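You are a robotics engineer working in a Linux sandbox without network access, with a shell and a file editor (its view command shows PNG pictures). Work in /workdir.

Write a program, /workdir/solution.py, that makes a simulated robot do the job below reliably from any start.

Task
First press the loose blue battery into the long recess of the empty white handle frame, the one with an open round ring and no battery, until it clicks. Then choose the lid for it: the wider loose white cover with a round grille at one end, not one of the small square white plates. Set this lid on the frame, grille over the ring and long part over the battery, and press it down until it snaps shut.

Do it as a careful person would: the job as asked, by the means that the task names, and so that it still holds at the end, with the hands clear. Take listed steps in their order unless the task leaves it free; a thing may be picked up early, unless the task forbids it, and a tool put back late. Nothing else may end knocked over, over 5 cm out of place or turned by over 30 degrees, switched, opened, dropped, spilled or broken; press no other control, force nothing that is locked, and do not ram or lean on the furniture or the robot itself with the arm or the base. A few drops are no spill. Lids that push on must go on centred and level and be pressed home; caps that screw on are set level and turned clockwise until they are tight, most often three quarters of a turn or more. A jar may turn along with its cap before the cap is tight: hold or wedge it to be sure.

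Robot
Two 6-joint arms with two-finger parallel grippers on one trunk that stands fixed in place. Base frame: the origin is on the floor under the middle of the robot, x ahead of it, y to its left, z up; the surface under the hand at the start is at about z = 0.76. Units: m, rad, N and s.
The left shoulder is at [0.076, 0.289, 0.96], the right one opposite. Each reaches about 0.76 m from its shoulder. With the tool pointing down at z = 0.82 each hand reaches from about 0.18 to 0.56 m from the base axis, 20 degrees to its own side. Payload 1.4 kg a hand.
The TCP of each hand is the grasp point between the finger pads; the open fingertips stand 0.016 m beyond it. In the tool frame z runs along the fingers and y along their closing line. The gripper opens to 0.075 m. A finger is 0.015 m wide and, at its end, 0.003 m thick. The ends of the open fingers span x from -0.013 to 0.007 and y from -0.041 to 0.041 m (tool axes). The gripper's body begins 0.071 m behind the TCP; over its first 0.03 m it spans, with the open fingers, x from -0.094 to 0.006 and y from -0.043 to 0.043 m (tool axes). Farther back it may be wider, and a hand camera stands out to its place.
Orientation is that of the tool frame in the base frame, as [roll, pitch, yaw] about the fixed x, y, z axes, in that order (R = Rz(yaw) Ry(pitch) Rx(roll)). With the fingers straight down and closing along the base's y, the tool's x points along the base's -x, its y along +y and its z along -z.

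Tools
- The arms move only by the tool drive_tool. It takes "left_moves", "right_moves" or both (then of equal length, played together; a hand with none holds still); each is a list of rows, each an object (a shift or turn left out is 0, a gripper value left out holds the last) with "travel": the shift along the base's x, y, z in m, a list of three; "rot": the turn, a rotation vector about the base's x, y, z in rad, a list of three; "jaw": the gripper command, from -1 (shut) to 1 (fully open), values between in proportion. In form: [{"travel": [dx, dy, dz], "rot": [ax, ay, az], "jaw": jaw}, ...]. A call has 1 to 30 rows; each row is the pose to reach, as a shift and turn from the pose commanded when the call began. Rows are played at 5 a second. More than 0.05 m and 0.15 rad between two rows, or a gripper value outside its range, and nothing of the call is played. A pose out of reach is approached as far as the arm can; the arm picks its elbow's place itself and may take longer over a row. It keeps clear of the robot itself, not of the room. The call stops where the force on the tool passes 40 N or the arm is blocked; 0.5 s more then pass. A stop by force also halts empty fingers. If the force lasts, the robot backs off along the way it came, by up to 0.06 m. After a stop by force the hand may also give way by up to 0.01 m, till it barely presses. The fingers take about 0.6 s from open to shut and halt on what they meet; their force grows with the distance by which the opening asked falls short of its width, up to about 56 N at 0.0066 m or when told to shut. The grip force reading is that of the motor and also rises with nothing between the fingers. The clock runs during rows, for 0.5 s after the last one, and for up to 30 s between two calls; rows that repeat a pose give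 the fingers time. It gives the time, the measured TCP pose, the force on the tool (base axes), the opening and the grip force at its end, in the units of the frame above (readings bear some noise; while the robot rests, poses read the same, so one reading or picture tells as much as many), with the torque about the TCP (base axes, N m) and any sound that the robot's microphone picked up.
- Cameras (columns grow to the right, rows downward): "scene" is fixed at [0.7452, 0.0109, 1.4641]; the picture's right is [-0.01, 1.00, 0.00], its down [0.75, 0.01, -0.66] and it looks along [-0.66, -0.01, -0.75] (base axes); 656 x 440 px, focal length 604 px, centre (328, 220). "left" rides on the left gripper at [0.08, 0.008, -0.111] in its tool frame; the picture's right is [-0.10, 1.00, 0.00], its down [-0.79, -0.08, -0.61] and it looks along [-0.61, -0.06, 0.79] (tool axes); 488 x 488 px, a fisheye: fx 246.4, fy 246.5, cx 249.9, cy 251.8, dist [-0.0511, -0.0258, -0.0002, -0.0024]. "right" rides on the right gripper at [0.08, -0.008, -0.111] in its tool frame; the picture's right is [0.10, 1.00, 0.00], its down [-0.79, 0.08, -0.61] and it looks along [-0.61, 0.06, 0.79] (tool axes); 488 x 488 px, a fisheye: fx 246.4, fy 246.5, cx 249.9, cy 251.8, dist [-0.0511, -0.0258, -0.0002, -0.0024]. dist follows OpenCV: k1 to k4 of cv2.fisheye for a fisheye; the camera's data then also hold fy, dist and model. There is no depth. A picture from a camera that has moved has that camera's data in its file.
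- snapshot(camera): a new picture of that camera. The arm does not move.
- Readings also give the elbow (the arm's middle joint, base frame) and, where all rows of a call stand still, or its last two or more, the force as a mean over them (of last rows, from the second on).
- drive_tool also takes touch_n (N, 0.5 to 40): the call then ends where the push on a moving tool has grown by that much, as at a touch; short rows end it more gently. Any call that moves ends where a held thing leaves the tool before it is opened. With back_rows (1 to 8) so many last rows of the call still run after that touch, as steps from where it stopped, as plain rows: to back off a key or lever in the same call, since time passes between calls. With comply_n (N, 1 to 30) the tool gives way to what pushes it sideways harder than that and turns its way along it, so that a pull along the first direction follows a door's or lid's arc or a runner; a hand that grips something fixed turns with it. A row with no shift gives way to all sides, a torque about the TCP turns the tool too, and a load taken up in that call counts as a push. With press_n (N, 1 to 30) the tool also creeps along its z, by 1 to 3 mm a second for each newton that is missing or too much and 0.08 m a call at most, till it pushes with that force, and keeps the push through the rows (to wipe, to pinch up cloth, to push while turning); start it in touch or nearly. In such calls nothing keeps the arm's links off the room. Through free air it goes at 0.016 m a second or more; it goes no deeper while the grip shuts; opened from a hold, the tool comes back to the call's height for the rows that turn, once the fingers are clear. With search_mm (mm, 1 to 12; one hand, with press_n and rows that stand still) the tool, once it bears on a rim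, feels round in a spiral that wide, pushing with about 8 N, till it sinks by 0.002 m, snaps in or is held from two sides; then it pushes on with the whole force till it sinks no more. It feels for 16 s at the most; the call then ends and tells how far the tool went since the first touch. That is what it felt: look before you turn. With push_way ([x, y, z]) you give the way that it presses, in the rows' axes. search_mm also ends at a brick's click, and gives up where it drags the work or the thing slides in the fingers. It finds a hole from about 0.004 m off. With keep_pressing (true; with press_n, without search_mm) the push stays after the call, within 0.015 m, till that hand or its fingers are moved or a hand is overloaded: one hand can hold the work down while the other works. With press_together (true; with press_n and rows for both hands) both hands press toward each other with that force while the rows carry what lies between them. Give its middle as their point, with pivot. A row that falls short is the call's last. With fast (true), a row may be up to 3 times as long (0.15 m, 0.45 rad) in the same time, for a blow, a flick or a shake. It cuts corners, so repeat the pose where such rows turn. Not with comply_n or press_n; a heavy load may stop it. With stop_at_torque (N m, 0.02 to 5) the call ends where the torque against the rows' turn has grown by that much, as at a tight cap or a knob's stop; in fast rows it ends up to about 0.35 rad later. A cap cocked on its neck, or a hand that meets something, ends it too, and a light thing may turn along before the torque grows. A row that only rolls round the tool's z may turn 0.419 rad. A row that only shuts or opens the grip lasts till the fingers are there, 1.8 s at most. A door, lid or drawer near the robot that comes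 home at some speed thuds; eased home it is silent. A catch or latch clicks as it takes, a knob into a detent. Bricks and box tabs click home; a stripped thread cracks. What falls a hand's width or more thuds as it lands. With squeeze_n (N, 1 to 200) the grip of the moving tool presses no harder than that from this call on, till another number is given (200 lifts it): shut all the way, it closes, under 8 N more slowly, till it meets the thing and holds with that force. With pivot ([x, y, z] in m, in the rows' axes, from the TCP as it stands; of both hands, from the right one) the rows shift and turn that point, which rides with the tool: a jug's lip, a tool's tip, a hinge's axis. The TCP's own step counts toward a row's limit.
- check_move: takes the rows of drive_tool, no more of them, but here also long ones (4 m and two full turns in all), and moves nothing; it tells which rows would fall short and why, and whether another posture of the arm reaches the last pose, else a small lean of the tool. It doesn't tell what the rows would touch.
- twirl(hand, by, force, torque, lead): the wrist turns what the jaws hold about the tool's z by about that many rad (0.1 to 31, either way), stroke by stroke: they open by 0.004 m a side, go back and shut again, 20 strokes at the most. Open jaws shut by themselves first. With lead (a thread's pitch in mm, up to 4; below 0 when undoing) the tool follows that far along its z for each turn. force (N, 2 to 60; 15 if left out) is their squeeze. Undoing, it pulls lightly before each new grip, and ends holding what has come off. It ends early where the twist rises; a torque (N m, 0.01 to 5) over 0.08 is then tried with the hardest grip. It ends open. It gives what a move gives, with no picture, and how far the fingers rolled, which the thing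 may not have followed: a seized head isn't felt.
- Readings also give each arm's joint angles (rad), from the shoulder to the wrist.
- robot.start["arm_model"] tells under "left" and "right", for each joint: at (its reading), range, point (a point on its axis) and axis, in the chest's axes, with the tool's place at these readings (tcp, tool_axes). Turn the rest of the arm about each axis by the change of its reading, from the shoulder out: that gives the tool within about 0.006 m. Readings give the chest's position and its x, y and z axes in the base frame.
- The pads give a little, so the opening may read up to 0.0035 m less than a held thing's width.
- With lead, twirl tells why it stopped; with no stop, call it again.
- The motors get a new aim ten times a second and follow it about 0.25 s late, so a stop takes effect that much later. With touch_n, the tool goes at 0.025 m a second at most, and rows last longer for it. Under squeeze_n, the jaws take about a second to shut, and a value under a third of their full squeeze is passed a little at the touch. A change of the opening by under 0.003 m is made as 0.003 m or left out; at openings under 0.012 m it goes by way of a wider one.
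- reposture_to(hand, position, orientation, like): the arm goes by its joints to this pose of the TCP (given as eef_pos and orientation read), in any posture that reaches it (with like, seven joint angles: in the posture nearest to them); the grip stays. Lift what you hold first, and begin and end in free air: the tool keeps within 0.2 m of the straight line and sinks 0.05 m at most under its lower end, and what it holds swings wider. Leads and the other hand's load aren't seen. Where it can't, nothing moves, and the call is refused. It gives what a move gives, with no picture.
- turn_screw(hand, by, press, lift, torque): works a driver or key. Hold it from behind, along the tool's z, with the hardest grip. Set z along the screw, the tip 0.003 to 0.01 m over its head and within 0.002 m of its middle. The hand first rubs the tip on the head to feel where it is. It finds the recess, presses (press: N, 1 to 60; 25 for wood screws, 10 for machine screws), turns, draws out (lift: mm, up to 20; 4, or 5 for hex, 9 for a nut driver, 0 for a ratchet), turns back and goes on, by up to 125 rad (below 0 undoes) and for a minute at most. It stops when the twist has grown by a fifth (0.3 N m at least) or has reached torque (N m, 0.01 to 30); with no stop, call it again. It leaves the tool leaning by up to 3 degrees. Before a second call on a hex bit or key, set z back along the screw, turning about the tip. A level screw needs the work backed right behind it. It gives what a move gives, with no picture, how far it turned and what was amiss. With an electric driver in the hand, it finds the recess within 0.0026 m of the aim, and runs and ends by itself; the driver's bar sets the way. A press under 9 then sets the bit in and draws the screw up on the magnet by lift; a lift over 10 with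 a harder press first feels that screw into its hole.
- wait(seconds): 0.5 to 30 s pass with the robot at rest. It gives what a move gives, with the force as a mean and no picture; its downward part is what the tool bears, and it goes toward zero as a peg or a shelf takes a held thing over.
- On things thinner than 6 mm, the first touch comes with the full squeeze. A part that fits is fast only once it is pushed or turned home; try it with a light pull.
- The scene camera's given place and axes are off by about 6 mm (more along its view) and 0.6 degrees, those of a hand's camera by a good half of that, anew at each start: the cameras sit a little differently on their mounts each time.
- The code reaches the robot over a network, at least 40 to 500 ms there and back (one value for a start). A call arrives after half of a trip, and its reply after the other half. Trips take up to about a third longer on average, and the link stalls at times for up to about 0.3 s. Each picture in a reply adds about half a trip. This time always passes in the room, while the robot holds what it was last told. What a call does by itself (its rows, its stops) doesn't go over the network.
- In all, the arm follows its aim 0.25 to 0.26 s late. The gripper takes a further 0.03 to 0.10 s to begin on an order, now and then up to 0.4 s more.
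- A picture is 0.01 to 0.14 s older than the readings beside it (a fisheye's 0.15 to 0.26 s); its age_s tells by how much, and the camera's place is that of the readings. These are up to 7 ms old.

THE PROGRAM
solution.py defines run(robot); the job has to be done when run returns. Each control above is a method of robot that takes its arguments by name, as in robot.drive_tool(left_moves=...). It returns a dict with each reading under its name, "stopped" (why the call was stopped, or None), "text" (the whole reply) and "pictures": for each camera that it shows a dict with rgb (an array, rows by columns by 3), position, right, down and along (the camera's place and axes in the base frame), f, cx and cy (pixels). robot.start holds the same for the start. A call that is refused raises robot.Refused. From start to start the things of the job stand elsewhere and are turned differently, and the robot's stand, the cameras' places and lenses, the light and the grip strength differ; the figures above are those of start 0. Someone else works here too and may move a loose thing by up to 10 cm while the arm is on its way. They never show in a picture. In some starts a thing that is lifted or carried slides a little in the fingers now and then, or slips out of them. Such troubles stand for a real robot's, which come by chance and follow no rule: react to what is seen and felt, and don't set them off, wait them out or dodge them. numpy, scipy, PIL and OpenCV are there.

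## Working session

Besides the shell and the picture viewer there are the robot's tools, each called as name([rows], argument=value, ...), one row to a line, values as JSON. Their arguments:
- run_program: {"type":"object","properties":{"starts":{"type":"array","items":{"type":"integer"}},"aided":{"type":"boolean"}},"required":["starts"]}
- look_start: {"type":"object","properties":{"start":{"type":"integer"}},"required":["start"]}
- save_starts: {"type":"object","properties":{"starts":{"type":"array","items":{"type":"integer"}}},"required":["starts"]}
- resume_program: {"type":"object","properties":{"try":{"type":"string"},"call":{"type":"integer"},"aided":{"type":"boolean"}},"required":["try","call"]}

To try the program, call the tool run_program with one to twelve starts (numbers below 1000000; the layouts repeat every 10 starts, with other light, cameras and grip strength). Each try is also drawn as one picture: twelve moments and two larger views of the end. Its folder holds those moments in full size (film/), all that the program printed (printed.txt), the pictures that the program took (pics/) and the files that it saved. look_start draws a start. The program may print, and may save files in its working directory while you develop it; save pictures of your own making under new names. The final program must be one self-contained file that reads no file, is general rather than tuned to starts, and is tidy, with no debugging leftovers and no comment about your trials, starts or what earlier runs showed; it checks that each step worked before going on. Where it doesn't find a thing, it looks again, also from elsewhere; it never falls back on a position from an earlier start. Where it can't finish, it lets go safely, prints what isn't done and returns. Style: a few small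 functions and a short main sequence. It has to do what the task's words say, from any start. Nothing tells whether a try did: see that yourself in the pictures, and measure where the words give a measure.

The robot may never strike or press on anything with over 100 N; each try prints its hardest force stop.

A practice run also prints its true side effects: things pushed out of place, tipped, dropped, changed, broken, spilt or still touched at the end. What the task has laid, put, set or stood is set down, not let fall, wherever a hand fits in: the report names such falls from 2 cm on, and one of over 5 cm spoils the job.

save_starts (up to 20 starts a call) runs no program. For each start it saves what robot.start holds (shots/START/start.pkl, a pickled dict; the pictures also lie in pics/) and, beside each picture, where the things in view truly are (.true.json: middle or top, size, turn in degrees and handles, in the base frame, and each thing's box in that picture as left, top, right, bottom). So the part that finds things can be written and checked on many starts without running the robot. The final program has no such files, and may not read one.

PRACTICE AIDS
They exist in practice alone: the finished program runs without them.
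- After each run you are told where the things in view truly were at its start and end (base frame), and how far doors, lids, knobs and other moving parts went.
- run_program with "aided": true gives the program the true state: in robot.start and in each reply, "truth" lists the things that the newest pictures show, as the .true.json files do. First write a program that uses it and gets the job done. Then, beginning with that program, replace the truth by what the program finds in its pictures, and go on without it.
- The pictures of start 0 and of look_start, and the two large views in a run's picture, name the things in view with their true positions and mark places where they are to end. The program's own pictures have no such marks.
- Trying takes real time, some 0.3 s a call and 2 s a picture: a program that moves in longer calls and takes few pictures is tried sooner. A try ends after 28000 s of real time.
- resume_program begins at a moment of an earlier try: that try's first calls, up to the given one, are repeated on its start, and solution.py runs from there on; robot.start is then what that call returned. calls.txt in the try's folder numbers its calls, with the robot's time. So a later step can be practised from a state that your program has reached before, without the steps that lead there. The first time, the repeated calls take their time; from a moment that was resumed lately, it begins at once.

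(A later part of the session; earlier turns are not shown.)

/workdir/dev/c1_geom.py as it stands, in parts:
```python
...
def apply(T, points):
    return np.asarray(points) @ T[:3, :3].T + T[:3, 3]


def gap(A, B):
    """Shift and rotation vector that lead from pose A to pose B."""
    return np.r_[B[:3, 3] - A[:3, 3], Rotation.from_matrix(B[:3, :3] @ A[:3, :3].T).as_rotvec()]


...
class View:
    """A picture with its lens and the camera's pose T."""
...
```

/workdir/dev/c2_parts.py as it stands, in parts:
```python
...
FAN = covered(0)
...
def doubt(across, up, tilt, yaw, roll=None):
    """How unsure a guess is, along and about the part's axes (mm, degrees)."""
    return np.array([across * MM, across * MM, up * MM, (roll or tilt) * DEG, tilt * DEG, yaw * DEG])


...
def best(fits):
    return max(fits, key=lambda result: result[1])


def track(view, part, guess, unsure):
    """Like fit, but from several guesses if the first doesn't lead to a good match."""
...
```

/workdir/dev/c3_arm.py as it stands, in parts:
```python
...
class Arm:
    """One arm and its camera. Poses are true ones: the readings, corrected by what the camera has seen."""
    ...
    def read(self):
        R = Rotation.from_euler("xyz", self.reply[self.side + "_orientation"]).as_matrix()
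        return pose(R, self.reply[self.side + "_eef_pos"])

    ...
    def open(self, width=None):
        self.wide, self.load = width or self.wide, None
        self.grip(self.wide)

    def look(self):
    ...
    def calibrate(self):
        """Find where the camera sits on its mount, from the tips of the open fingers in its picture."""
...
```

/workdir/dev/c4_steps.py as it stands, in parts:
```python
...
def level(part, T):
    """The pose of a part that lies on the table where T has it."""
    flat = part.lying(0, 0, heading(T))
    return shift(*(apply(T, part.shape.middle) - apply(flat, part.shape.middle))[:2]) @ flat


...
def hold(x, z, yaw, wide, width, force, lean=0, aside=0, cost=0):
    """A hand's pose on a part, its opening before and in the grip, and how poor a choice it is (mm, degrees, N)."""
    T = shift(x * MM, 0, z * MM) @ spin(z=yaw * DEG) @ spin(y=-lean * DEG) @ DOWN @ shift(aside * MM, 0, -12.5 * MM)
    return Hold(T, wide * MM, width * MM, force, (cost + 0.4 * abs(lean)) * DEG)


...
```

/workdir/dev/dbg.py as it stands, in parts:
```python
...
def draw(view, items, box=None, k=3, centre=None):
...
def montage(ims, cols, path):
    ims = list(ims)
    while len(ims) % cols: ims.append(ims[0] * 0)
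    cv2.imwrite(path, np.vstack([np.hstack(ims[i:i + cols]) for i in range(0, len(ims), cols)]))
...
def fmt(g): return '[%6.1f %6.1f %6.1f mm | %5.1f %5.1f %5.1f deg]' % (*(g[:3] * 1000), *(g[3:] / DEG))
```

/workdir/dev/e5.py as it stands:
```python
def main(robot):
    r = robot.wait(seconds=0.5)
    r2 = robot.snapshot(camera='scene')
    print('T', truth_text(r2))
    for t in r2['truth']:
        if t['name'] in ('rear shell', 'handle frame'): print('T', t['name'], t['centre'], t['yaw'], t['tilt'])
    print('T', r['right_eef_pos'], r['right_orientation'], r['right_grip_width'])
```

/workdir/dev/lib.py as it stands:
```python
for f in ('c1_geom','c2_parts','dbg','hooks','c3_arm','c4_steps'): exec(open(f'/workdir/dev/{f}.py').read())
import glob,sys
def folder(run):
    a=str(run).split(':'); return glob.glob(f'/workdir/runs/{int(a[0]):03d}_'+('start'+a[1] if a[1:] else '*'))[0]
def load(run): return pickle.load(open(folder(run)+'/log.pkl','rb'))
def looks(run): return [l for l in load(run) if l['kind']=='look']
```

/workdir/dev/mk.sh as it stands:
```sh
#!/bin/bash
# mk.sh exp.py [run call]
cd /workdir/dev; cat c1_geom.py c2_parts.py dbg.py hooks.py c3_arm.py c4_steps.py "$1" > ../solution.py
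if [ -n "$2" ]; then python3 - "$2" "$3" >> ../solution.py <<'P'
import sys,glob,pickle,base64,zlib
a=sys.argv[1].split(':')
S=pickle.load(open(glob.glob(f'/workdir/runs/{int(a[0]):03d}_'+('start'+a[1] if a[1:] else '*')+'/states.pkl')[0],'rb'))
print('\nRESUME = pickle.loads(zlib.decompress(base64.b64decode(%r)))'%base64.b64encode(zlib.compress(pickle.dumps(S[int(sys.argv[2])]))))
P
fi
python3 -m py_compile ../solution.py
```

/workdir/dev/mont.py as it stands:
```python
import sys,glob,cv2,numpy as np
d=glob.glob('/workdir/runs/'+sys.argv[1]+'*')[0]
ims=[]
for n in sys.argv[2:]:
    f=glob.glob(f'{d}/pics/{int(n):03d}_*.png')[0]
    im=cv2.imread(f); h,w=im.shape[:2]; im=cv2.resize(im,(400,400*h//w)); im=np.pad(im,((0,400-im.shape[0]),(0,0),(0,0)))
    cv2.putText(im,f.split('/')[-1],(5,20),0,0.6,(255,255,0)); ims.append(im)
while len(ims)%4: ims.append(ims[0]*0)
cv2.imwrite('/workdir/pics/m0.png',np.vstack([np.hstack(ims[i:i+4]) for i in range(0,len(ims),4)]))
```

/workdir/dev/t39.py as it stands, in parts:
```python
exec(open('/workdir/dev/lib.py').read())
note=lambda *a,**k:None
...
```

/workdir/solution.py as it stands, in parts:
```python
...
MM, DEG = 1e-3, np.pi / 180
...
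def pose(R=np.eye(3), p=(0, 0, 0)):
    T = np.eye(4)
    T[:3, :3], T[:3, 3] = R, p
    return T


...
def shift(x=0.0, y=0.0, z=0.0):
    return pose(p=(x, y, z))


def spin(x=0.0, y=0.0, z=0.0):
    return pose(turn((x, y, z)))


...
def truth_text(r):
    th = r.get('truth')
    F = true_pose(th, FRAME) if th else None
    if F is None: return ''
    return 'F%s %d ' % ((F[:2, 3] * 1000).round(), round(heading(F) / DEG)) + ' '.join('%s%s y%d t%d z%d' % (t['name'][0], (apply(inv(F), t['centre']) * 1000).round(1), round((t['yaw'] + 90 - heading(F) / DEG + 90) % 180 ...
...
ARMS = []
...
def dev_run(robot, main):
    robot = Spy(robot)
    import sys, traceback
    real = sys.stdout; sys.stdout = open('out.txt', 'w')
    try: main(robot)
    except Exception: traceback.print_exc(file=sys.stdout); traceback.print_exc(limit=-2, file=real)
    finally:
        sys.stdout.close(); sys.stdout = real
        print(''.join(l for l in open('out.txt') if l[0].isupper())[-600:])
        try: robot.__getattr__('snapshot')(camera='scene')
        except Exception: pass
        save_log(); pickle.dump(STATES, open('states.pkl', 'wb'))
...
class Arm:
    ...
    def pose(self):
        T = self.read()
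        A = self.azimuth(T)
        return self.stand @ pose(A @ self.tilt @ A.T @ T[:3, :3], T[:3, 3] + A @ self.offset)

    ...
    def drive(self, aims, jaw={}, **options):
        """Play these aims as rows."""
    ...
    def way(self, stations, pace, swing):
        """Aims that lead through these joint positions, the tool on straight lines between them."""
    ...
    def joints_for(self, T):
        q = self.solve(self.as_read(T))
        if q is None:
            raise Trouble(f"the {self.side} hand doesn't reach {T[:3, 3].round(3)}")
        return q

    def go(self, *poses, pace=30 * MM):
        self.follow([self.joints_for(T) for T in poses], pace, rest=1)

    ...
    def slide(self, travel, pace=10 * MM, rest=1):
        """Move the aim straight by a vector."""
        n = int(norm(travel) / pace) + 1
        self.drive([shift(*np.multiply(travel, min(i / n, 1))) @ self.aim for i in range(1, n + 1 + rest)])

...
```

```bash
cd /workdir; cat > dev/t40.py <<'E'
exec(open('/workdir/dev/lib.py').read())
import re
for d in sorted(sum([glob.glob(f'/workdir/runs/{int(r):03d}_start*') for r in sys.argv[1:]],[])):
    try: L=pickle.load(open(d+'/log.pkl','rb'))
    except Exception: continue
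    D=[l for l in L if l['kind']=='drive']
    for i in range(1,len(D)-2):
        a,b,c=D[i-1],D[i],D[i+1]
        s=b['side']
        if a['side']==s and 0.053<a['reply'][s+'_grip_width']<0.0605 and b['reply'][s+'_grip_width']>0.07:
            def g(l,n):
                t=[t for t in l['reply'].get('truth',[]) if t['name']==n]; return t[0] if t else None
            if not all(g(l,n) for l in (a,b,c) for n in ('rear shell','handle frame')): continue
            la,lb,lc=[g(l,'rear shell') for l in (a,b,c)]; fa,fb,fc=[g(l,'handle frame') for l in (a,b,c)]
            if norm(np.subtract(la['centre'],fa['centre'])[:2])>0.015 or la['centre'][2]<0.786: continue
            p=[np.array(l['reply'][s+'_eef_pos'])*1000 for l in (a,b,c)]
            print(d[-12:],s[0],'off',(a['off'][:3]*1000).round(),'hand',(p[1]-p[0]).round(),(p[2]-p[1]).round(),'lid',(np.subtract(lb['centre'],la['centre'])*1000).round(),(np.subtract(lc['centre'],lb['centre'])*1000).round(),'yaw',[round((l['yaw']-f['yaw']+90)%180-90) for l,f in ((la,fa),(lb,fb),(lc,fc))])
E
python3 dev/t40.py 72 73 74 75 76 77 78 79 80 81 82 86 88 | sed 's/\. / /g; s/\.\]/]/g; s/ \+/ /g; s/\[ /[/g'; ls runs/087_start118/pics | grep png | sed -n 24,200p | tr '\n' ' '
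```

```text
/072_start66 r off [1 0 5] hand [0 0 0] [-3 -2 43] lid [1 0 -1] [0 0 0] yaw [-1, -1, -1]
/072_start67 r off [1 1 9] hand [-1 -1 -4] [-5 -4 45] lid [0 0 -1] [0 0 0] yaw [-2, -2, -2]
/072_start68 r off [0 1 7] hand [1 0 -2] [-5 -8 44] lid [1 0 0] [-1 0 -1] yaw [-2, -2, -2]
/072_start69 r off [0 0 5] hand [-0 0 -0] [-2 -4 44] lid [0 -1 -2] [0 0 0] yaw [-1, -1, -1]
/072_start70 r off [-0 -0 3] hand [-0 0 0] [-3 -2 43] lid [0 -1 -1] [0 0 0] yaw [-2, -2, -2]
/072_start71 r off [0 0 3] hand [-0 0 0] [-2 -3 44] lid [1 0 -3] [0 0 0] yaw [0, 0, 0]
/072_start71 l off [1 -0 5] hand [0 -0 0] [-2 2 46] lid [2 0 -4] [-1 0 0] yaw [0, 0, 0]
/072_start71 l off [0 -0 4] hand [-1 -0 -1] [-4 6 44] lid [0 0 -1] [0 0 0] yaw [-1, -1, -1]
/072_start72 r off [1 1 6] hand [-0 -0 -2] [-1 -2 46] lid [0 0 0] [0 1 -1] yaw [-1, -1, -1]
/072_start72 l off [0 1 8] hand [-0 0 -0] [-3 3 45] lid [2 0 -1] [0 -1 0] yaw [5, 5, 5]
/072_start72 r off [4 3 9] hand [-1 -0 -3] [-0 -2 45] lid [1 -1 -2] [-1 -1 0] yaw [0, 0, 0]
/072_start73 r off [1 1 5] hand [-0 -1 -1] [-1 -2 41] lid [-1 0 -1] [0 0 0] yaw [-1, -1, -1]
/072_start74 r off [0 0 6] hand [-0 0 -0] [-2 -4 44] lid [0 0 -1] [0 0 0] yaw [-1, -1, -1]
/072_start75 r off [1 -1 5] hand [-0 -0 -1] [-3 -4 44] lid [0 0 -1] [0 0 0] yaw [-3, -3, -3]
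/072_start76 r off [1 -0 6] hand [-0 1 1] [-2 -3 45] lid [1 0 -1] [0 0 0] yaw [-1, -1, -1]
/086_start83 r off [1 -2 5] hand [-0 0 -2] [-2 -3 42] lid [0 -1 -1] [0 0 0] yaw [-2, -2, -2]
/086_start83 r off [2 -2 5] hand [2 2 -0] [-4 -9 41] lid [0 0 -1] [0 0 0] yaw [-5, -5, -5]
/086_start84 r off [0 1 6] hand [-1 -1 -3] [-3 -2 43] lid [2 1 -4] [0 0 0] yaw [0, 0, 0]
/086_start85 r off [2 -3 7] hand [0 0 -3] [-2 -1 41] lid [0 0 -1] [0 0 -1] yaw [-2, -2, -2]
/086_start86 r off [0 -0 5] hand [-0 0 0] [-3 -4 44] lid [0 0 -1] [0 0 0] yaw [-3, -3, -3]
/086_start87 r off [1 1 9] hand [1 1 -0] [-3 -4 45] lid [0 0 -1] [0 0 0] yaw [-2, -2, -2]
/086_start88 r off [0 -0 8] hand [-0 -1 -3] [-3 -5 44] lid [0 0 0] [0 0 -1] yaw [-2, -2, -3]
/086_start89 r off [0 -0 5] hand [-1 0 -1] [-3 4 42] lid [0 -1 -1] [0 0 0] yaw [-1, -1, -1]
/086_start90 r off [1 0 5] hand [1 2 -1] [-3 -3 42] lid [0 0 -1] [0 0 0] yaw [-1, -1, -1]
/086_start91 r off [0 -1 4] hand [-0 1 -2] [-2 -3 44] lid [0 0 -1] [0 0 0] yaw [-1, -1, -1]
/086_start92 r off [0 0 6] hand [-0 -0 -2] [-3 -2 44] lid [0 -1 -1] [0 0 0] yaw [-1, -1, -1]
/086_start93 r off [1 1 6] hand [-0 -0 -2] [-4 -2 45] lid [1 0 -1] [0 0 0] yaw [1, 1, 1]
/086_start94 r off [0 -1 5] hand [0 0 -0] [-2 -3 43] lid [1 0 -3] [0 0 0] yaw [0, 0, 0]
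088_start112 r off [1 1 7] hand [-0 0 -0] [-4 -4 45] lid [1 0 -1] [0 0 0] yaw [0, 0, 0]
088_start118 r off [0 -0 6] hand [0 -0 0] [-4 -3 44] lid [0 0 -1] [0 0 0] yaw [-2, -2, -2]
066_left.png 070_left.png 076_left.png 079_left.png 093_scene.png 098_right.png 100_right.png 102_right.png 107_right.png 110_right.png 112_right.png 114_right.png 117_right.png 119_right.png 130_scene.png 131_scene.png 135_right.png 138_right.png 140_right.png 145_right.png 147_right.png 149_right.png 152_right.png 168_left.png 170_left.png 172_left.png 177_right.png 190_scene.png 191_scene.png 195_left.png 197_left.png 199_left.png 204_left.png 206_left.png 208_left.png 210_left.png 213_left.png 215_left.png 230_left.png 232_left.png 235_left.png 239_right.png 252_scene.png 253_scene.png 257_right.png 259_right.png 261_right.png 270_scene.png 271_scene.png 275_left.png 277_left.png 279_left.png 284_left.png 286_left.png 288_left.png 290_left.png 292_left.png 307_left.png 309_left.png 311_left.png 316_right.png 329_scene.png 330_scene.png 334_left.png 336_left.png 338_left.png 342_left.png 345_left.png 347_left.png 349_left.png 351_left.png 353_left.png 368_left.png 370_left.png 372_left.png 376_right.png 389_scene.png 393_left.png 395_left.png 397_left.png 405_scene.png 
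```

```bash
cd /workdir; python3 dev/mont.py 087_start118 117 119 172 177 235 239 311 316 372 376 190 252
```

```text
(no output)
```

View /workdir/pics/m0.png

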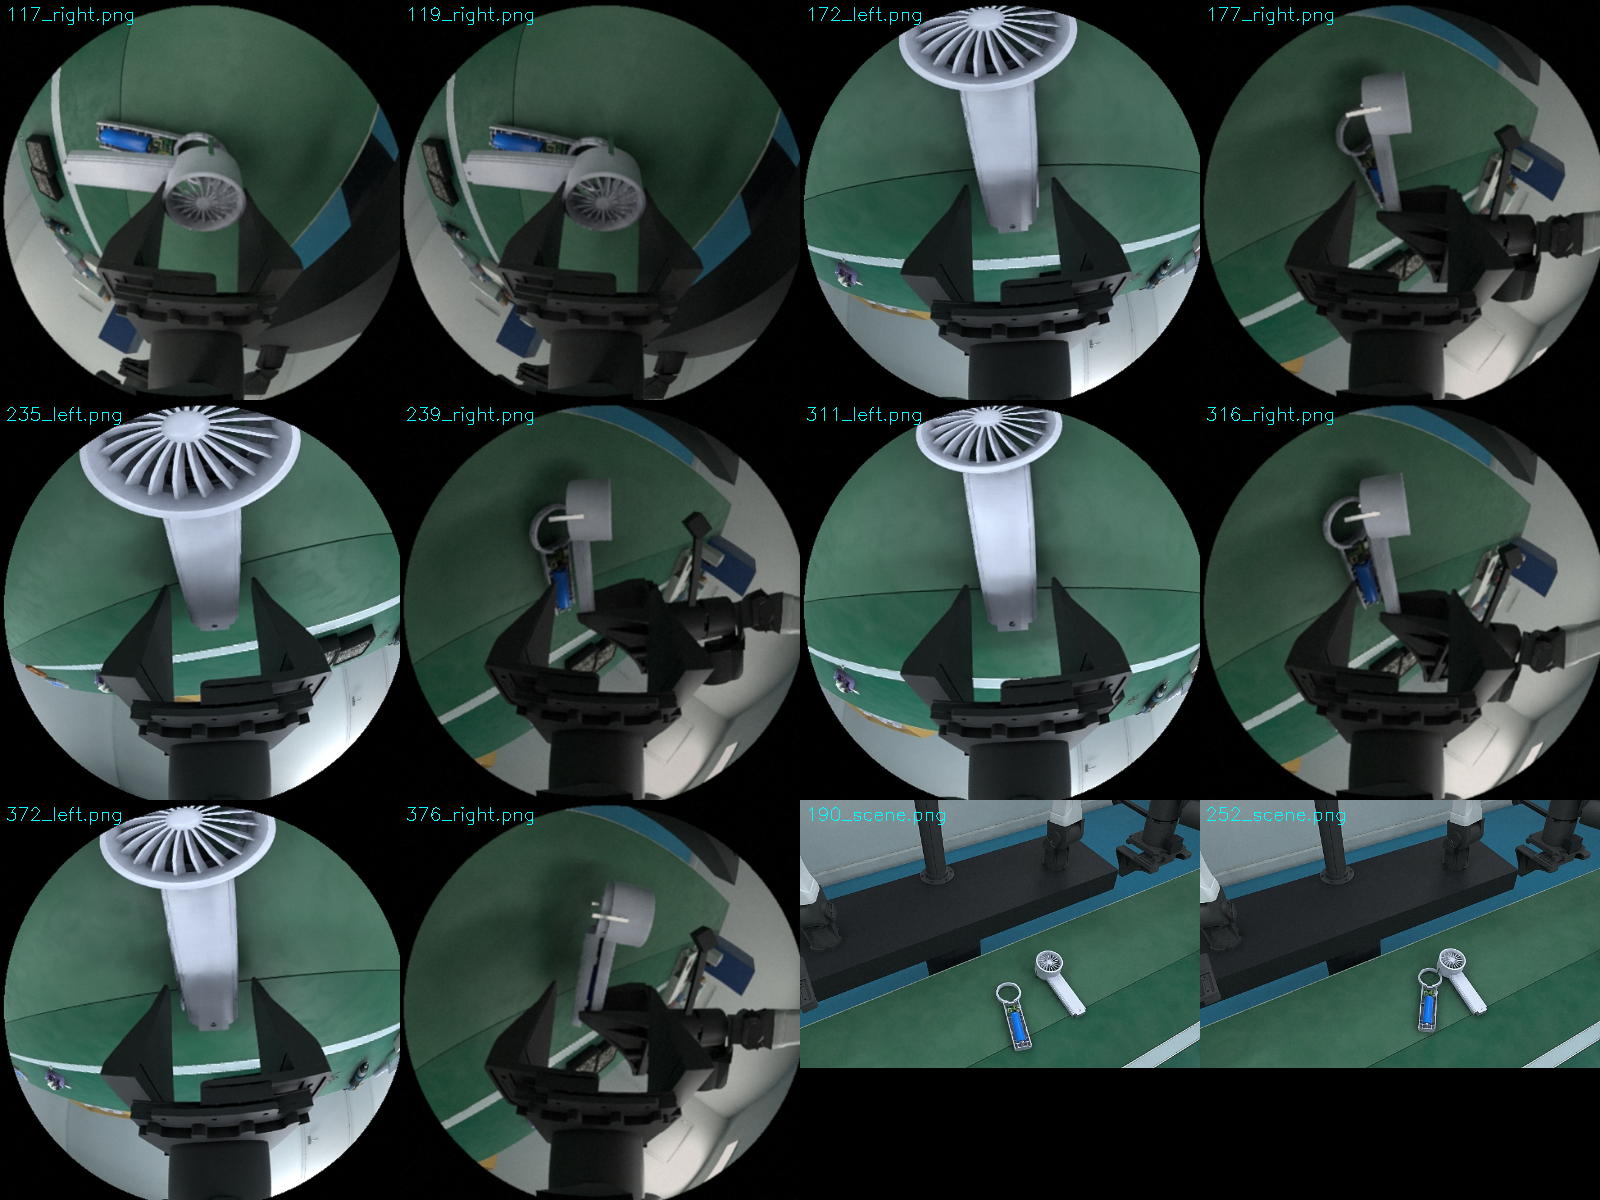

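save_starts(starts=[118,112])

```text
shots/118: start.pkl, pics/000_scene.true.json, pics/000_right.true.json, pics/000_left.true.json
shots/112: start.pkl, pics/000_scene.true.json, pics/000_right.true.json, pics/000_left.true.json
```

```bash
cd /workdir; cat runs/087_start118/pics/172_left.json; echo; ls runs/087_start118/pics | grep png | head -8; awk '{print $1,$4}' runs/087_start118/calls.txt | sed -n 125,165p | tr '\n' ' '; ls runs/087_start118/pics | grep png | grep -n 172_
```

```text
{"position": [0.3359, -0.0012, 0.882], "right": [0.0376, 0.9986, 0.0367], "down": [0.6867, -0.0525, 0.7251], "along": [0.726, -0.0021, -0.6877], "f": 246.4, "cx": 249.9, "cy": 251.8, "fy": 246.5, "dist": [-0.0511, -0.0258, -0.0002, -0.0024], "model": "fisheye", "age_s": 0.226}
000_left.png
000_right.png
000_scene.png
002_left.png
005_right.png
006_scene.png
008_left.png
012_right.png
125 snapshot 126 drive_tool 127 drive_tool 128 drive_tool 129 drive_tool 130 drive_tool 131 drive_tool 132 drive_tool 133 drive_tool 134 drive_tool 135 check_move 136 drive_tool 137 drive_tool 138 drive_tool 139 snapshot 140 drive_tool 141 snapshot 142 drive_tool 143 snapshot 144 drive_tool 145 drive_tool 146 drive_tool 147 snapshot 148 drive_tool 149 drive_tool 150 drive_tool 151 drive_tool 152 drive_tool 153 drive_tool 154 drive_tool 155 drive_tool 156 drive_tool 157 drive_tool 158 drive_tool 159 snapshot 160 snapshot 161 check_move 162 drive_tool 163 drive_tool 164 snapshot 165 drive_tool 49:172_left.png
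```

```bash
cd /workdir; cat > dev/t41.py <<'E'
exec(open('/workdir/dev/lib.py').read())
run,side=sys.argv[1],sys.argv[2]
d=glob.glob('/workdir/runs/'+run+'*')[0]; n=run.split('start')[1]
def pic(i):
    f=glob.glob(f'{d}/pics/{int(i):03d}_*.png')[0]
    p=json.load(open(f[:-3]+'json')); p['rgb']=cv2.imread(f)[...,::-1].copy(); return p
class R:
    start=pickle.load(open(f'/workdir/shots/{n}/start.pkl','rb'))
    def snapshot(s,camera): return {'pictures':{camera:s.p},'text':''}
r=R(); arm=Arm(r,side); nominal=arm.mount.copy()
r.p=pic(sys.argv[3]); print('calib',arm.calibrate(),fmt(gap(nominal,arm.mount)))
ims=[]
for i in sys.argv[4:]:
    r.p=pic(i); read=View(r.p).T@inv(nominal)
    arm.reply=dict(arm.reply); arm.reply[side+'_eef_pos']=read[:3,3]; arm.reply[side+'_orientation']=Rotation.from_matrix(read[:3,:3]).as_euler('xyz'); arm.reply[side+'_grip_width']=0.06
    v=arm.look()
    res=[]
    for lean in 0,8,16:
        g=read@inv(hold(-112,7,180,60,35,200,lean).pose); g=level(FAN,g)
        res.append(track(v,FAN,g,doubt(15,15,2,2)))
    T,s=best(res)
    H=inv(T)@read
    print(i,'share %.2f'%s,'read z %.1f'%(read[2,3]*1000),'tips',[(apply(H,(0.006,y,0.016))*1000).round(1) for y in(-0.03,0.03)],'z axis',H[:3,2].round(2), 'part', fmt(gap(level(FAN,T),T)))
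    ims.append(draw(v,[(FAN,T)],k=1.5)[:480,130:610].copy())
montage(ims,4,'pics/m0.png')
E
python3 dev/t41.py 087_start118 left 2 172 235 311 372
```

```text
calib True [  -3.1   -5.3    3.9 mm |   0.0   0.0   0.0 deg]
172 share 0.83 read z 784.9 tips [array([-104.4,   29.3,    2.1]), array([-104.4,  -30.7,    2.7])] z axis [-0.13 -0.01 -0.99] part [   0.5    0.2    3.7 mm |   0.5  -1.1   0.0 deg]
235 share 1.00 read z 783.6 tips [array([-105.1,   30.9,    2.2]), array([-105.3,  -29.1,    1.9])] z axis [-0.28  0.01 -0.96] part [   0.4   -0.4    2.2 mm |  -0.9  -1.0  -0.0 deg]
311 share 0.98 read z 786.8 tips [array([-104.1,   29.6,    4.9]), array([-104.1,  -30.4,    4.9])] z axis [ 0.01 -0.   -1.  ] part [   0.5   -0.1    3.7 mm |  -0.3  -1.2  -0.0 deg]
372 share 0.81 read z 784.7 tips [array([-104.8,   30.2,    3.8]), array([-105.1,  -29.8,    3.3])] z axis [-0.14  0.01 -0.99] part [   0.5   -0.3    2.4 mm |  -0.7  -1.1  -0.0 deg]
```

View /workdir/pics/m0.png

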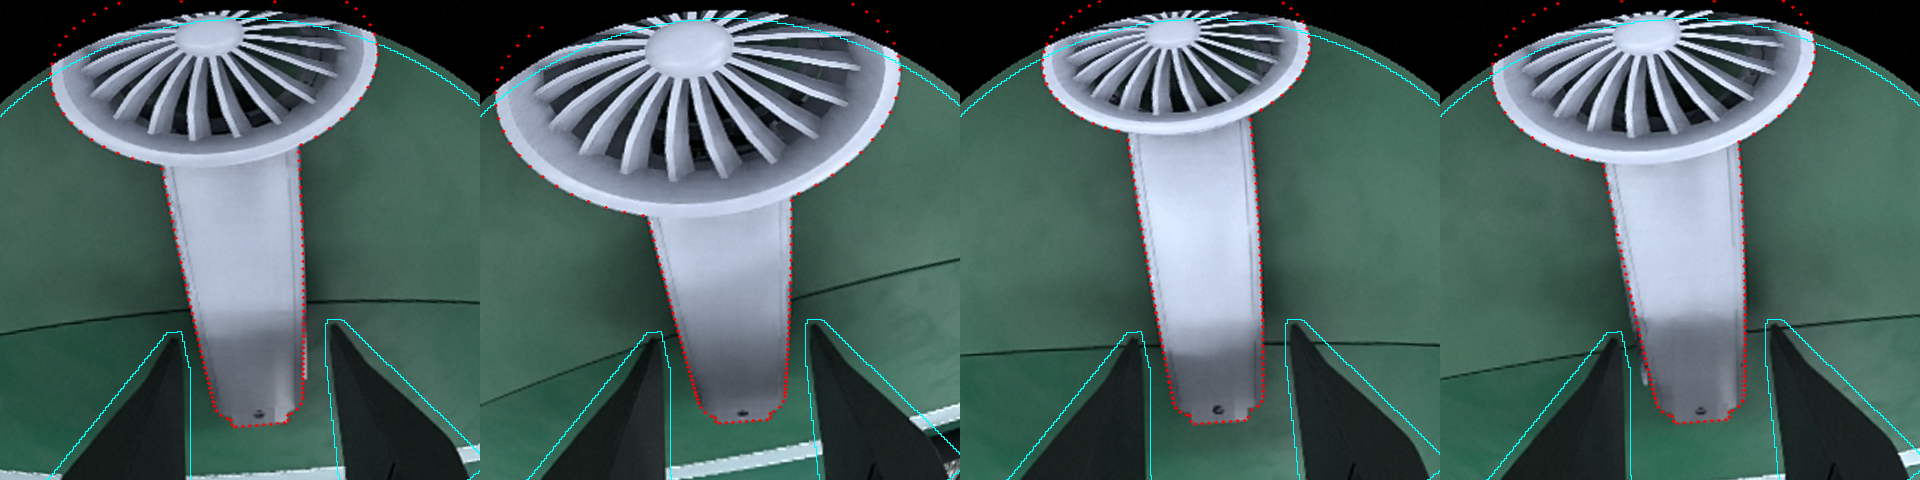

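```bash
cd /workdir; cat > dev/e5.py <<'E'


def main(robot):
    arm = Arm(robot, 'left'); ARMS.append(arm)
    def show(tag):
        r2 = robot.snapshot(camera='scene')
        print('T', tag, truth_text(r2), [(t['centre'], t['tilt']) for t in r2['truth'] if t['name'] in ('handle frame',)], arm.reply['left_grip_width'], arm.reply['left_finger_force'])
    show('start')
    for i in range(3):
        arm.slide([0, 0, 0.012]); show('up')
    for i in range(3):
        P = shift(*arm.aim[:3, 3])
        arm.drive([P @ spin(x=-a * DEG) @ inv(P) @ arm.aim for a in (5, 10, 15, 15)]); show('lean')
E
bash dev/mk.sh e5.py; sed -i 's/\[-600:\]/[-2600:]/' solution.py
```

```text
(no output)
```

resume_program(try="087_start118", call=144, aided=true)

```text
start 118: the program ran to its end; ended at 242 s after 1 calls; force stops 0; side effects: frame is still touched; shell is still touched; picture: runs/096_start118/film.png
truly, at the start (base frame, m): handle frame middle [0.363, 0.073, 0.771], turned 64.0 degrees; battery cell middle [0.385, 0.22, 0.769], turned 90.0 degrees; rear shell middle [0.437, -0.15, 0.779], turned 90.0 degrees; vane wheel middle [0.488, 0.52, 0.783], turned to 0.0 degrees (shut 0.0, open 360.0); screw tray middle [0.688, 0.165, 0.773], turned 96.0 degrees; screw tray middle [0.669, 0.079, 0.773], turned 94.0 degrees; air speed tester middle [0.546, 0.558, 0.778], turned 90.0 degrees
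truly, at the end (base frame, m): handle frame middle [0.375, -0.008, 0.771], turned 93.0 degrees; battery cell middle [0.41, -0.006, 0.771], turned 91.0 degrees; rear shell middle [0.373, -0.008, 0.788], turned 93.0 degrees; screw tray middle [0.669, 0.079, 0.773], turned 94.0 degrees; screw tray middle [0.688, 0.165, 0.773], turned 96.0 degrees; fan rotor middle [0.638, -0.372, 0.793], turned to 0.0 degrees (shut 0.0, open 360.0); motor housing middle [0.638, -0.372, 0.773], turned -135.0 degrees
truly, parts that move: vane wheel turns from 0 (shut) to 360 (open) degrees: 0 at the start, 0 to 0 on the way, 0 at the end; fan rotor turns from 0 (shut) to 360 (open) degrees: 0 at the start, 0 to 0 on the way, 0 at the end
Traceback (most recent call last):
  File "solution.py", line 1109, in main
    arm = Arm(robot, 'left'); ARMS.append(arm)
  File "solution.py", line 455, in __init__
    self.mount = inv(self.read()) @ View(robot.start["pictures"][side]).T
                                         ~~~~~~~~~~~~~~~~~~~~~~~^^^^^^
KeyError: 'left'
Traceback (most recent call last):
KeyError: 'left'
```

```bash
cd /workdir; python3 - <<'E'
s=open('dev/e5.py').read()
s=s.replace("    arm = Arm(robot, 'left')","    robot.start['pictures'] = robot.snapshot(camera='left')['pictures']\n    arm = Arm(robot, 'left')")
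open('dev/e5.py','w').write(s)
E
bash dev/mk.sh e5.py; sed -i 's/\[-600:\]/[-2600:]/' solution.py
```

```text
(no output)
```

resume_program(try="087_start118", call=144, aided=true)

```text
start 118: the program ran to its end; ended at 252 s after 15 calls; force stops 0; side effects: frame tipped; shell tipped; frame was pushed out of place; frame is still touched; shell is still touched; picture: runs/097_start118/film.png
truly, at the start (base frame, m): handle frame middle [0.363, 0.073, 0.771], turned 64.0 degrees; battery cell middle [0.385, 0.22, 0.769], turned 90.0 degrees; rear shell middle [0.437, -0.15, 0.779], turned 90.0 degrees; vane wheel middle [0.488, 0.52, 0.783], turned to 0.0 degrees (shut 0.0, open 360.0); screw tray middle [0.688, 0.165, 0.773], turned 96.0 degrees; screw tray middle [0.669, 0.079, 0.773], turned 94.0 degrees; air speed tester middle [0.546, 0.558, 0.778], turned 90.0 degrees
truly, at the end (base frame, m): handle frame middle [0.371, -0.007, 0.797], turned 93.0 degrees; battery cell middle [0.406, -0.006, 0.796], turned 92.0 degrees; rear shell middle [0.37, 0.005, 0.81], turned 93.0 degrees; screw tray middle [0.669, 0.079, 0.773], turned 94.0 degrees; screw tray middle [0.688, 0.165, 0.773], turned 96.0 degrees; motor lead middle [0.606, -0.342, 0.775]; fan rotor middle [0.638, -0.372, 0.793], turned to 0.0 degrees (shut 0.0, open 360.0); motor housing middle [0.638, -0.372, 0.773], turned -135.0 degrees; driver bit middle [0.673, 0.365, 0.778], turned to 0.0 degrees (shut 0.0, open 360.0)
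truly, parts that move: vane wheel turns from 0 (shut) to 360 (open) degrees: 0 at the start, 0 to 0 on the way, 0 at the end; fan rotor turns from 0 (shut) to 360 (open) degrees: 0 at the start, 0 to 0 on the way, 0 at the end; driver bit turns from 0 (shut) to 360 (open) degrees: 0 at the start, 0 to 0 on the way, 0 at the end
T start F[324. -11.] -177 r[-49.5  -0.1  28. ] y0 t3 z0 [([0.375, -0.008, 0.771], 0)] 0.033 60.5
T up F[324. -10.] -177 r[-49.5   0.9  28. ] y0 t3 z0 [([0.375, -0.007, 0.771], 0)] 0.033 60.1
T up F[318.  -5.] -177 r[-49.5   0.9  34. ] y0 t3 z7 [([0.369, -0.002, 0.776], 2)] 0.033 60.3
T up F[319.  -6.] -177 r[-50.4   0.9  48. ] y0 t3 z20 [([0.37, -0.003, 0.79], 2)] 0.033 60.1
T lean F[320.  -8.] -177 r[-49.7  -4.1  51. ] y0 t12 z20 [([0.371, -0.005, 0.794], 13)] 0.0332 59.9
T lean F[320.  -8.] -177 b[-86.5   0.8  34. ] y-1 t43 z20 r[-50.9  -8.   51. ] y0 t26 z16 [([0.371, -0.005, 0.795], 28)] 0.0332 60.4
T lean F[320. -10.] -177 b[-86.5   0.8  36. ] y-1 t58 z23 r[-51.1 -12.   50. ] y0 t41 z12 [([0.371, -0.007, 0.797], 43)] 0.033 60.6
```

```bash
cd /workdir; cat > dev/e5.py <<'E'


def main(robot):
    print('T', [l for l in robot.start['text'].split('\n') if 'heard' in l or 'stop' in l], robot.start['left_eef_pos'], robot.start['left_orientation'])
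    robot.start['pictures'] = robot.snapshot(camera='left')['pictures']
    arm = Arm(robot, 'left'); ARMS.append(arm)
    r2 = robot.snapshot(camera='scene')
    print('T', truth_text(r2), [(t['centre'], t['tilt'], t['yaw']) for t in r2['truth'] if t['name'] in ('handle frame','rear shell')], arm.reply['left_grip_width'], arm.reply['left_finger_force'])
E
bash dev/mk.sh e5.py; sed -i 's/\[-600:\]/[-2600:]/' solution.py
```

```text
(no output)
```

resume_program(try="087_start118", call=145, aided=true)

```text
start 118: the program ran to its end; ended at 246 s after 3 calls; force stops 0; side effects: frame tipped; shell tipped; frame was pushed out of place; frame is still touched; shell is still touched; picture: runs/098_start118/film.png
truly, at the start (base frame, m): handle frame middle [0.363, 0.073, 0.771], turned 64.0 degrees; battery cell middle [0.385, 0.22, 0.769], turned 90.0 degrees; rear shell middle [0.437, -0.15, 0.779], turned 90.0 degrees; vane wheel middle [0.488, 0.52, 0.783], turned to 0.0 degrees (shut 0.0, open 360.0); screw tray middle [0.688, 0.165, 0.773], turned 96.0 degrees; screw tray middle [0.669, 0.079, 0.773], turned 94.0 degrees; air speed tester middle [0.546, 0.558, 0.778], turned 90.0 degrees
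truly, at the end (base frame, m): handle frame middle [0.344, 0.003, 0.805], turned 88.0 degrees; battery cell middle [0.379, 0.002, 0.806], turned 85.0 degrees; rear shell middle [0.342, 0.015, 0.819], turned 88.0 degrees; screw tray middle [0.669, 0.079, 0.773], turned 94.0 degrees; screw tray middle [0.688, 0.165, 0.773], turned 96.0 degrees; fan rotor middle [0.638, -0.372, 0.793], turned to 0.0 degrees (shut 0.0, open 360.0); motor housing middle [0.638, -0.372, 0.773], turned -135.0 degrees
truly, parts that move: vane wheel turns from 0 (shut) to 360 (open) degrees: 0 at the start, 0 to 0 on the way, 0 at the end; fan rotor turns from 0 (shut) to 360 (open) degrees: 0 at the start, 0 to 0 on the way, 0 at the end; driver bit turns from 0 (shut) to 360 (open) degrees: 0 at the start, 0 to 0 on the way, 0 at the end
T [] [0.4031, 0.0102, 0.8148] [-2.394, 0.107, -3.045]
T F[293.   5.] 178 b[-86.5  -0.2  46. ] y-3 t57 z33 r[-49.1 -11.9  59. ] y0 t41 z17 [([0.344, 0.003, 0.805], 43, 88.0), ([0.342, 0.015, 0.819], 41, 88.0)] 0.033 59.2
```

```bash
cd /workdir; cat > dev/e5.py <<'E'


def main(robot):
    for i in range(12):
        r = robot.wait(seconds=0.5)
        r2 = robot.snapshot(camera='scene')
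        print('T', r['clock'], r.get('heard'), [(t['centre'], t['tilt'], t['yaw']) for t in r2['truth'] if t['name'] in ('handle frame','rear shell')], r['left_grip_width'], r['left_finger_force'])
E
bash dev/mk.sh e5.py; sed -i 's/\[-600:\]/[-2600:]/' solution.py
```

```text
(no output)
```

resume_program(try="087_start118", call=145, aided=true)

```text
start 118: the program ran to its end; ended at 262 s after 25 calls; force stops 0; side effects: frame tipped; shell tipped; frame was pushed out of place; frame is still touched; shell is still touched; picture: runs/099_start118/film.png
truly, at the start (base frame, m): handle frame middle [0.363, 0.073, 0.771], turned 64.0 degrees; battery cell middle [0.385, 0.22, 0.769], turned 90.0 degrees; rear shell middle [0.437, -0.15, 0.779], turned 90.0 degrees; vane wheel middle [0.488, 0.52, 0.783], turned to 0.0 degrees (shut 0.0, open 360.0); screw tray middle [0.688, 0.165, 0.773], turned 96.0 degrees; screw tray middle [0.669, 0.079, 0.773], turned 94.0 degrees; air speed tester middle [0.546, 0.558, 0.778], turned 90.0 degrees
truly, at the end (base frame, m): handle frame middle [0.344, 0.004, 0.806], turned 88.0 degrees; battery cell middle [0.379, 0.003, 0.806], turned 85.0 degrees; rear shell middle [0.342, 0.015, 0.819], turned 88.0 degrees; screw tray middle [0.669, 0.079, 0.773], turned 94.0 degrees; screw tray middle [0.688, 0.165, 0.773], turned 96.0 degrees; fan rotor middle [0.638, -0.372, 0.793], turned to 0.0 degrees (shut 0.0, open 360.0); motor housing middle [0.638, -0.372, 0.773], turned -135.0 degrees; driver bit middle [0.673, 0.365, 0.778], turned to 0.0 degrees (shut 0.0, open 360.0)
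truly, parts that move: vane wheel turns from 0 (shut) to 360 (open) degrees: 0 at the start, 0 to 0 on the way, 0 at the end; fan rotor turns from 0 (shut) to 360 (open) degrees: 0 at the start, 0 to 0 on the way, 0 at the end; driver bit turns from 0 (shut) to 360 (open) degrees: 0 at the start, 0 to 0 on the way, 0 at the end
T 246.5 None [([0.344, 0.003, 0.805], 43, 88.0), ([0.342, 0.015, 0.819], 41, 88.0)] 0.033 60.2
T 247.9 None [([0.344, 0.003, 0.806], 43, 88.0), ([0.342, 0.015, 0.819], 41, 88.0)] 0.033 59.6
T 249.2 None [([0.344, 0.003, 0.806], 43, 88.0), ([0.342, 0.015, 0.819], 41, 88.0)] 0.033 59.9
T 250.6 None [([0.344, 0.003, 0.806], 43, 88.0), ([0.342, 0.015, 0.819], 41, 88.0)] 0.033 59.8
T 251.9 None [([0.344, 0.003, 0.806], 43, 88.0), ([0.342, 0.015, 0.819], 41, 88.0)] 0.033 59.6
T 253.2 None [([0.344, 0.003, 0.806], 43, 88.0), ([0.342, 0.015, 0.819], 41, 88.0)] 0.033 59.4
T 254.7 None [([0.344, 0.003, 0.806], 43, 88.0), ([0.342, 0.015, 0.819], 41, 88.0)] 0.033 60.5
T 256.0 None [([0.344, 0.003, 0.806], 43, 88.0), ([0.342, 0.015, 0.819], 41, 88.0)] 0.033 59.5
T 257.3 None [([0.344, 0.003, 0.806], 43, 88.0), ([0.342, 0.015, 0.819], 41, 88.0)] 0.033 60.2
T 258.6 None [([0.344, 0.003, 0.806], 43, 88.0), ([0.342, 0.015, 0.819], 41, 88.0)] 0.033 59.5
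T 260.1 None [([0.344, 0.003, 0.806], 43, 88.0), ([0.342, 0.015, 0.819], 41, 88.0)] 0.033 60.1
T 261.4 None [([0.344, 0.003, 0.806], 43, 88.0), ([0.342, 0.015, 0.819], 41, 88.0)] 0.033 59.7
```

```bash
cd /workdir; cat > dev/e5.py <<'E'


def main(robot):
    print('T', robot.start['text'])
    r2 = robot.snapshot(camera='scene')
    print('T', [(t['centre'], t['tilt'], t['yaw']) for t in r2['truth'] if t['name'] in ('handle frame','rear shell')])
E
bash dev/mk.sh e5.py; sed -i 's/\[-600:\]/[-2600:]/; s/if l\[0\].isupper()/if True/' solution.py
```

```text
(no output)
```

resume_program(try="087_start118", call=146, aided=true)

```text
start 118: the program ran to its end; ended at 249 s after 2 calls; force stops 0; side effects: shell tipped; frame was pushed out of place; shell is still touched; picture: runs/100_start118/film.png
truly, at the start (base frame, m): handle frame middle [0.363, 0.073, 0.771], turned 64.0 degrees; battery cell middle [0.385, 0.22, 0.769], turned 90.0 degrees; rear shell middle [0.437, -0.15, 0.779], turned 90.0 degrees; vane wheel middle [0.488, 0.52, 0.783], turned to 0.0 degrees (shut 0.0, open 360.0); screw tray middle [0.688, 0.165, 0.773], turned 96.0 degrees; screw tray middle [0.669, 0.079, 0.773], turned 94.0 degrees; air speed tester middle [0.546, 0.558, 0.778], turned 90.0 degrees
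truly, at the end (base frame, m): handle frame middle [0.365, 0.022, 0.773], turned 130.0 degrees; battery cell middle [0.392, 0.045, 0.774], turned 128.0 degrees; rear shell middle [0.338, -0.002, 0.809], turned 86.0 degrees; screw tray middle [0.669, 0.079, 0.773], turned 94.0 degrees; screw tray middle [0.688, 0.165, 0.773], turned 96.0 degrees; motor plug middle [0.585, -0.329, 0.763], turned -130.0 degrees; motor lead middle [0.606, -0.342, 0.775]; fan rotor middle [0.638, -0.372, 0.793], turned to 0.0 degrees (shut 0.0, open 360.0)
truly, parts that move: vane wheel turns from 0 (shut) to 360 (open) degrees: 0 at the start, 0 to 0 on the way, 0 at the end; fan rotor turns from 0 (shut) to 360 (open) degrees: 0 at the start, 0 to 0 on the way, 0 at the end; driver bit turns from 0 (shut) to 360 (open) degrees: 0 at the start, 0 to 0 on the way, 0 at the end
T clock: 248.8
left_eef_pos: [0.4001, 0.0078, 0.8206]
left_orientation: [-2.375, 0.094, -3.054]
left_contact_force: [1.1, -1.0, 0.2]
left_wrist_torque: [0.04, 0.16, 0.01]
left_grip_width: 0.0332
left_finger_force: 59.2
left_joint angles: [0.449, 0.627, 0.0, 1.899, 0.093, 0.976, 0.663]
left_elbow: [0.2179, 0.224, 1.1742]
right_eef_pos: [0.3514, -0.037, 0.8656]
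right_orientation: [2.389, -0.063, 3.141]
right_contact_force: [0.9, -0.4, 1.2]
right_wrist_torque: [0.03, 0.05, 0.02]
right_grip_width: 0.0748
right_finger_force: 0.1
right_joint angles: [0.41, 0.48, 0.0, 1.92, 0.436, 0.869, 0.548]
right_elbow: [0.1899, -0.2432, 1.194]
right joints allow a turn about the tool's z of: [1.396, -2.793]
chest position: [0.0, 0.0001, 0.9602]
chest axes: [[1.0, 0.0, 0.0], [0.0, 1.0, 0.0], [0.0, 0.0, 1.0]]
T [([0.365, 0.022, 0.773], 14, 130.0), ([0.338, -0.002, 0.809], 50, 86.0)]
```

```bash
cd /workdir; cat > dev/e5.py <<'E'


def main(robot):
    robot.start['pictures'] = {**robot.snapshot(camera='right')['pictures']}
    arm = Arm(robot, 'right'); ARMS.append(arm)
    end = pose(Rotation.from_euler('xyz', [2.389, -0.063, 3.141]).as_matrix(), [0.3514, -0.037, 0.8656 - 0.004])
    aims = arm.way([arm.joints_for(T) for T in (end @ shift(z=-0.045), end)], 30 * MM, 0.12)
    for i in range(0, len(aims), 2):
        arm.drive(aims[i:i + 2])
        r2 = robot.snapshot(camera='scene')
        print('T', i, arm.reply['right_eef_pos'], arm.reply['left_eef_pos'], [(t['centre'], t['tilt']) for t in r2['truth'] if t['name'] in ('handle frame',)])
E
bash dev/mk.sh e5.py; sed -i 's/\[-600:\]/[-2600:]/' solution.py
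```

```text
(no output)
```

resume_program(try="087_start118", call=145, aided=true)

```text
start 118: the program ran to its end; ended at 255 s after 16 calls; force stops 0; side effects: frame tipped; shell tipped; frame was pushed out of place; frame is still touched; shell is still touched; picture: runs/101_start118/film.png
truly, at the start (base frame, m): handle frame middle [0.363, 0.073, 0.771], turned 64.0 degrees; battery cell middle [0.385, 0.22, 0.769], turned 90.0 degrees; rear shell middle [0.437, -0.15, 0.779], turned 90.0 degrees; vane wheel middle [0.488, 0.52, 0.783], turned to 0.0 degrees (shut 0.0, open 360.0); screw tray middle [0.688, 0.165, 0.773], turned 96.0 degrees; screw tray middle [0.669, 0.079, 0.773], turned 94.0 degrees; air speed tester middle [0.546, 0.558, 0.778], turned 90.0 degrees
truly, at the end (base frame, m): handle frame middle [0.344, 0.003, 0.806], turned 88.0 degrees; battery cell middle [0.379, 0.003, 0.806], turned 85.0 degrees; rear shell middle [0.342, 0.015, 0.819], turned 88.0 degrees; screw tray middle [0.669, 0.079, 0.773], turned 94.0 degrees; screw tray middle [0.688, 0.165, 0.773], turned 96.0 degrees; motor plug middle [0.585, -0.329, 0.763], turned -130.0 degrees; motor lead middle [0.606, -0.342, 0.775]; fan rotor middle [0.638, -0.372, 0.793], turned to 0.0 degrees (shut 0.0, open 360.0); driver bit middle [0.673, 0.365, 0.778], turned to 0.0 degrees (shut 0.0, open 360.0)
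truly, parts that move: vane wheel turns from 0 (shut) to 360 (open) degrees: 0 at the start, 0 to 0 on the way, 0 at the end; fan rotor turns from 0 (shut) to 360 (open) degrees: 0 at the start, 0 to 0 on the way, 0 at the end; driver bit turns from 0 (shut) to 360 (open) degrees: 0 at the start, 0 to 0 on the way, 0 at the end
T 0 [0.2853, -0.3216, 0.9412] [0.4031, 0.0102, 0.8148] [([0.344, 0.003, 0.805], 43)]
T 2 [0.3021, -0.2667, 0.9333] [0.4031, 0.0103, 0.8148] [([0.344, 0.003, 0.806], 43)]
T 4 [0.3174, -0.2111, 0.923] [0.4031, 0.0103, 0.8148] [([0.344, 0.003, 0.806], 43)]
T 6 [0.3286, -0.1549, 0.9103] [0.4031, 0.0104, 0.8148] [([0.344, 0.003, 0.806], 43)]
T 8 [0.3455, -0.0994, 0.9009] [0.4031, 0.0104, 0.8149] [([0.344, 0.003, 0.806], 43)]
T 10 [0.3559, -0.0555, 0.8837] [0.4031, 0.0104, 0.8149] [([0.344, 0.003, 0.806], 43)]
T 12 [0.3539, -0.0389, 0.8671] [0.403, 0.0104, 0.8149] [([0.344, 0.003, 0.806], 43)]
```

```bash
cd /workdir; cat > dev/e5.py <<'E'


def main(robot):
    robot.start['pictures'] = {**robot.snapshot(camera='right')['pictures']}
    arm = Arm(robot, 'right'); ARMS.append(arm)
    end = pose(Rotation.from_euler('xyz', [2.389, -0.063, 3.141]).as_matrix(), [0.3514, -0.037, 0.8656 - 0.004])
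    arm.go(end @ shift(z=-0.045), end)
    r2 = robot.snapshot(camera='scene')
    print('T', arm.reply['clock'], arm.reply['right_eef_pos'], arm.reply['left_eef_pos'], [(t['centre'], t['tilt']) for t in r2['truth'] if t['name'] in ('handle frame',)])
E
bash dev/mk.sh e5.py; sed -i 's/\[-600:\]/[-2600:]/' solution.py; sed -n '143,150p;196,206p' runs/087_start118/calls.txt; ls runs/100_start118/film runs/100_start118/pics
```

```text
143 239.7 s snapshot
144 241.7 s drive_tool
145 245.4 s drive_tool
146 248.8 s drive_tool
147 249.0 s snapshot
148 251.1 s drive_tool
149 252.6 s drive_tool
150 255.3 s drive_tool
196 331.4 s snapshot
197 334.3 s drive_tool
198 334.5 s snapshot
199 337.2 s drive_tool
200 337.4 s snapshot
201 339.1 s drive_tool
202 343.0 s drive_tool
203 346.5 s drive_tool
204 346.6 s snapshot
205 348.8 s drive_tool
206 350.2 s drive_tool
runs/100_start118/film:
00_240s.png
01_240s.png
02_249s.png
03_249s.png
04_249s.png
05_249s.png
06_249s.png
07_249s.png
08_249s.png
09_249s.png
10_249s.png
11_249s.png

runs/100_start118/pics:
179_scene.json
179_scene.png
180_scene.json
180_scene.png
```

resume_program(try="087_start118", call=145, aided=true)

```text
start 118: the program ran to its end; ended at 250 s after 4 calls; force stops 0; side effects: frame tipped; shell tipped; frame was pushed out of place; frame is still touched; shell is still touched; picture: runs/102_start118/film.png
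truly, at the start (base frame, m): handle frame middle [0.363, 0.073, 0.771], turned 64.0 degrees; battery cell middle [0.385, 0.22, 0.769], turned 90.0 degrees; rear shell middle [0.437, -0.15, 0.779], turned 90.0 degrees; vane wheel middle [0.488, 0.52, 0.783], turned to 0.0 degrees (shut 0.0, open 360.0); screw tray middle [0.688, 0.165, 0.773], turned 96.0 degrees; screw tray middle [0.669, 0.079, 0.773], turned 94.0 degrees; air speed tester middle [0.546, 0.558, 0.778], turned 90.0 degrees
truly, at the end (base frame, m): handle frame middle [0.344, 0.003, 0.806], turned 88.0 degrees; battery cell middle [0.379, 0.002, 0.806], turned 85.0 degrees; rear shell middle [0.342, 0.015, 0.819], turned 88.0 degrees; screw tray middle [0.669, 0.079, 0.773], turned 94.0 degrees; screw tray middle [0.688, 0.165, 0.773], turned 96.0 degrees; motor plug middle [0.585, -0.329, 0.763], turned -130.0 degrees; motor lead middle [0.606, -0.342, 0.775]; fan rotor middle [0.638, -0.372, 0.793], turned to 0.0 degrees (shut 0.0, open 360.0); driver bit middle [0.673, 0.365, 0.778], turned to 0.0 degrees (shut 0.0, open 360.0)
truly, parts that move: vane wheel turns from 0 (shut) to 360 (open) degrees: 0 at the start, 0 to 0 on the way, 0 at the end; fan rotor turns from 0 (shut) to 360 (open) degrees: 0 at the start, 0 to 0 on the way, 0 at the end; driver bit turns from 0 (shut) to 360 (open) degrees: 0 at the start, 0 to 0 on the way, 0 at the end
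T 249.0 [0.3539, -0.0382, 0.869] [0.4031, 0.0103, 0.8148] [([0.344, 0.003, 0.806], 43)]
```

```bash
cd /workdir; cat > dev/e5.py <<'E'


def main(robot):
    robot.start['pictures'] = {**robot.snapshot(camera='right')['pictures']}
    arm = Arm(robot, 'right'); ARMS.append(arm)
    end = pose(Rotation.from_euler('xyz', [2.389, -0.063, 3.141]).as_matrix(), [0.3514 - 0.003, -0.037 + 0.001, 0.8656 - 0.008])
    for path in (end @ shift(z=-0.045), end), (end @ shift(z=0.01),), (end @ shift(z=0.02),):
        arm.go(*path)
        r2 = robot.snapshot(camera='scene')
        print('T', arm.reply['clock'], arm.reply['right_eef_pos'], arm.reply['left_eef_pos'], [(t['centre'], t['tilt']) for t in r2['truth'] if t['name'] in ('handle frame',)])
    arm.look()
E
bash dev/mk.sh e5.py; sed -i 's/\[-600:\]/[-2600:]/' solution.py
```

```text
(no output)
```

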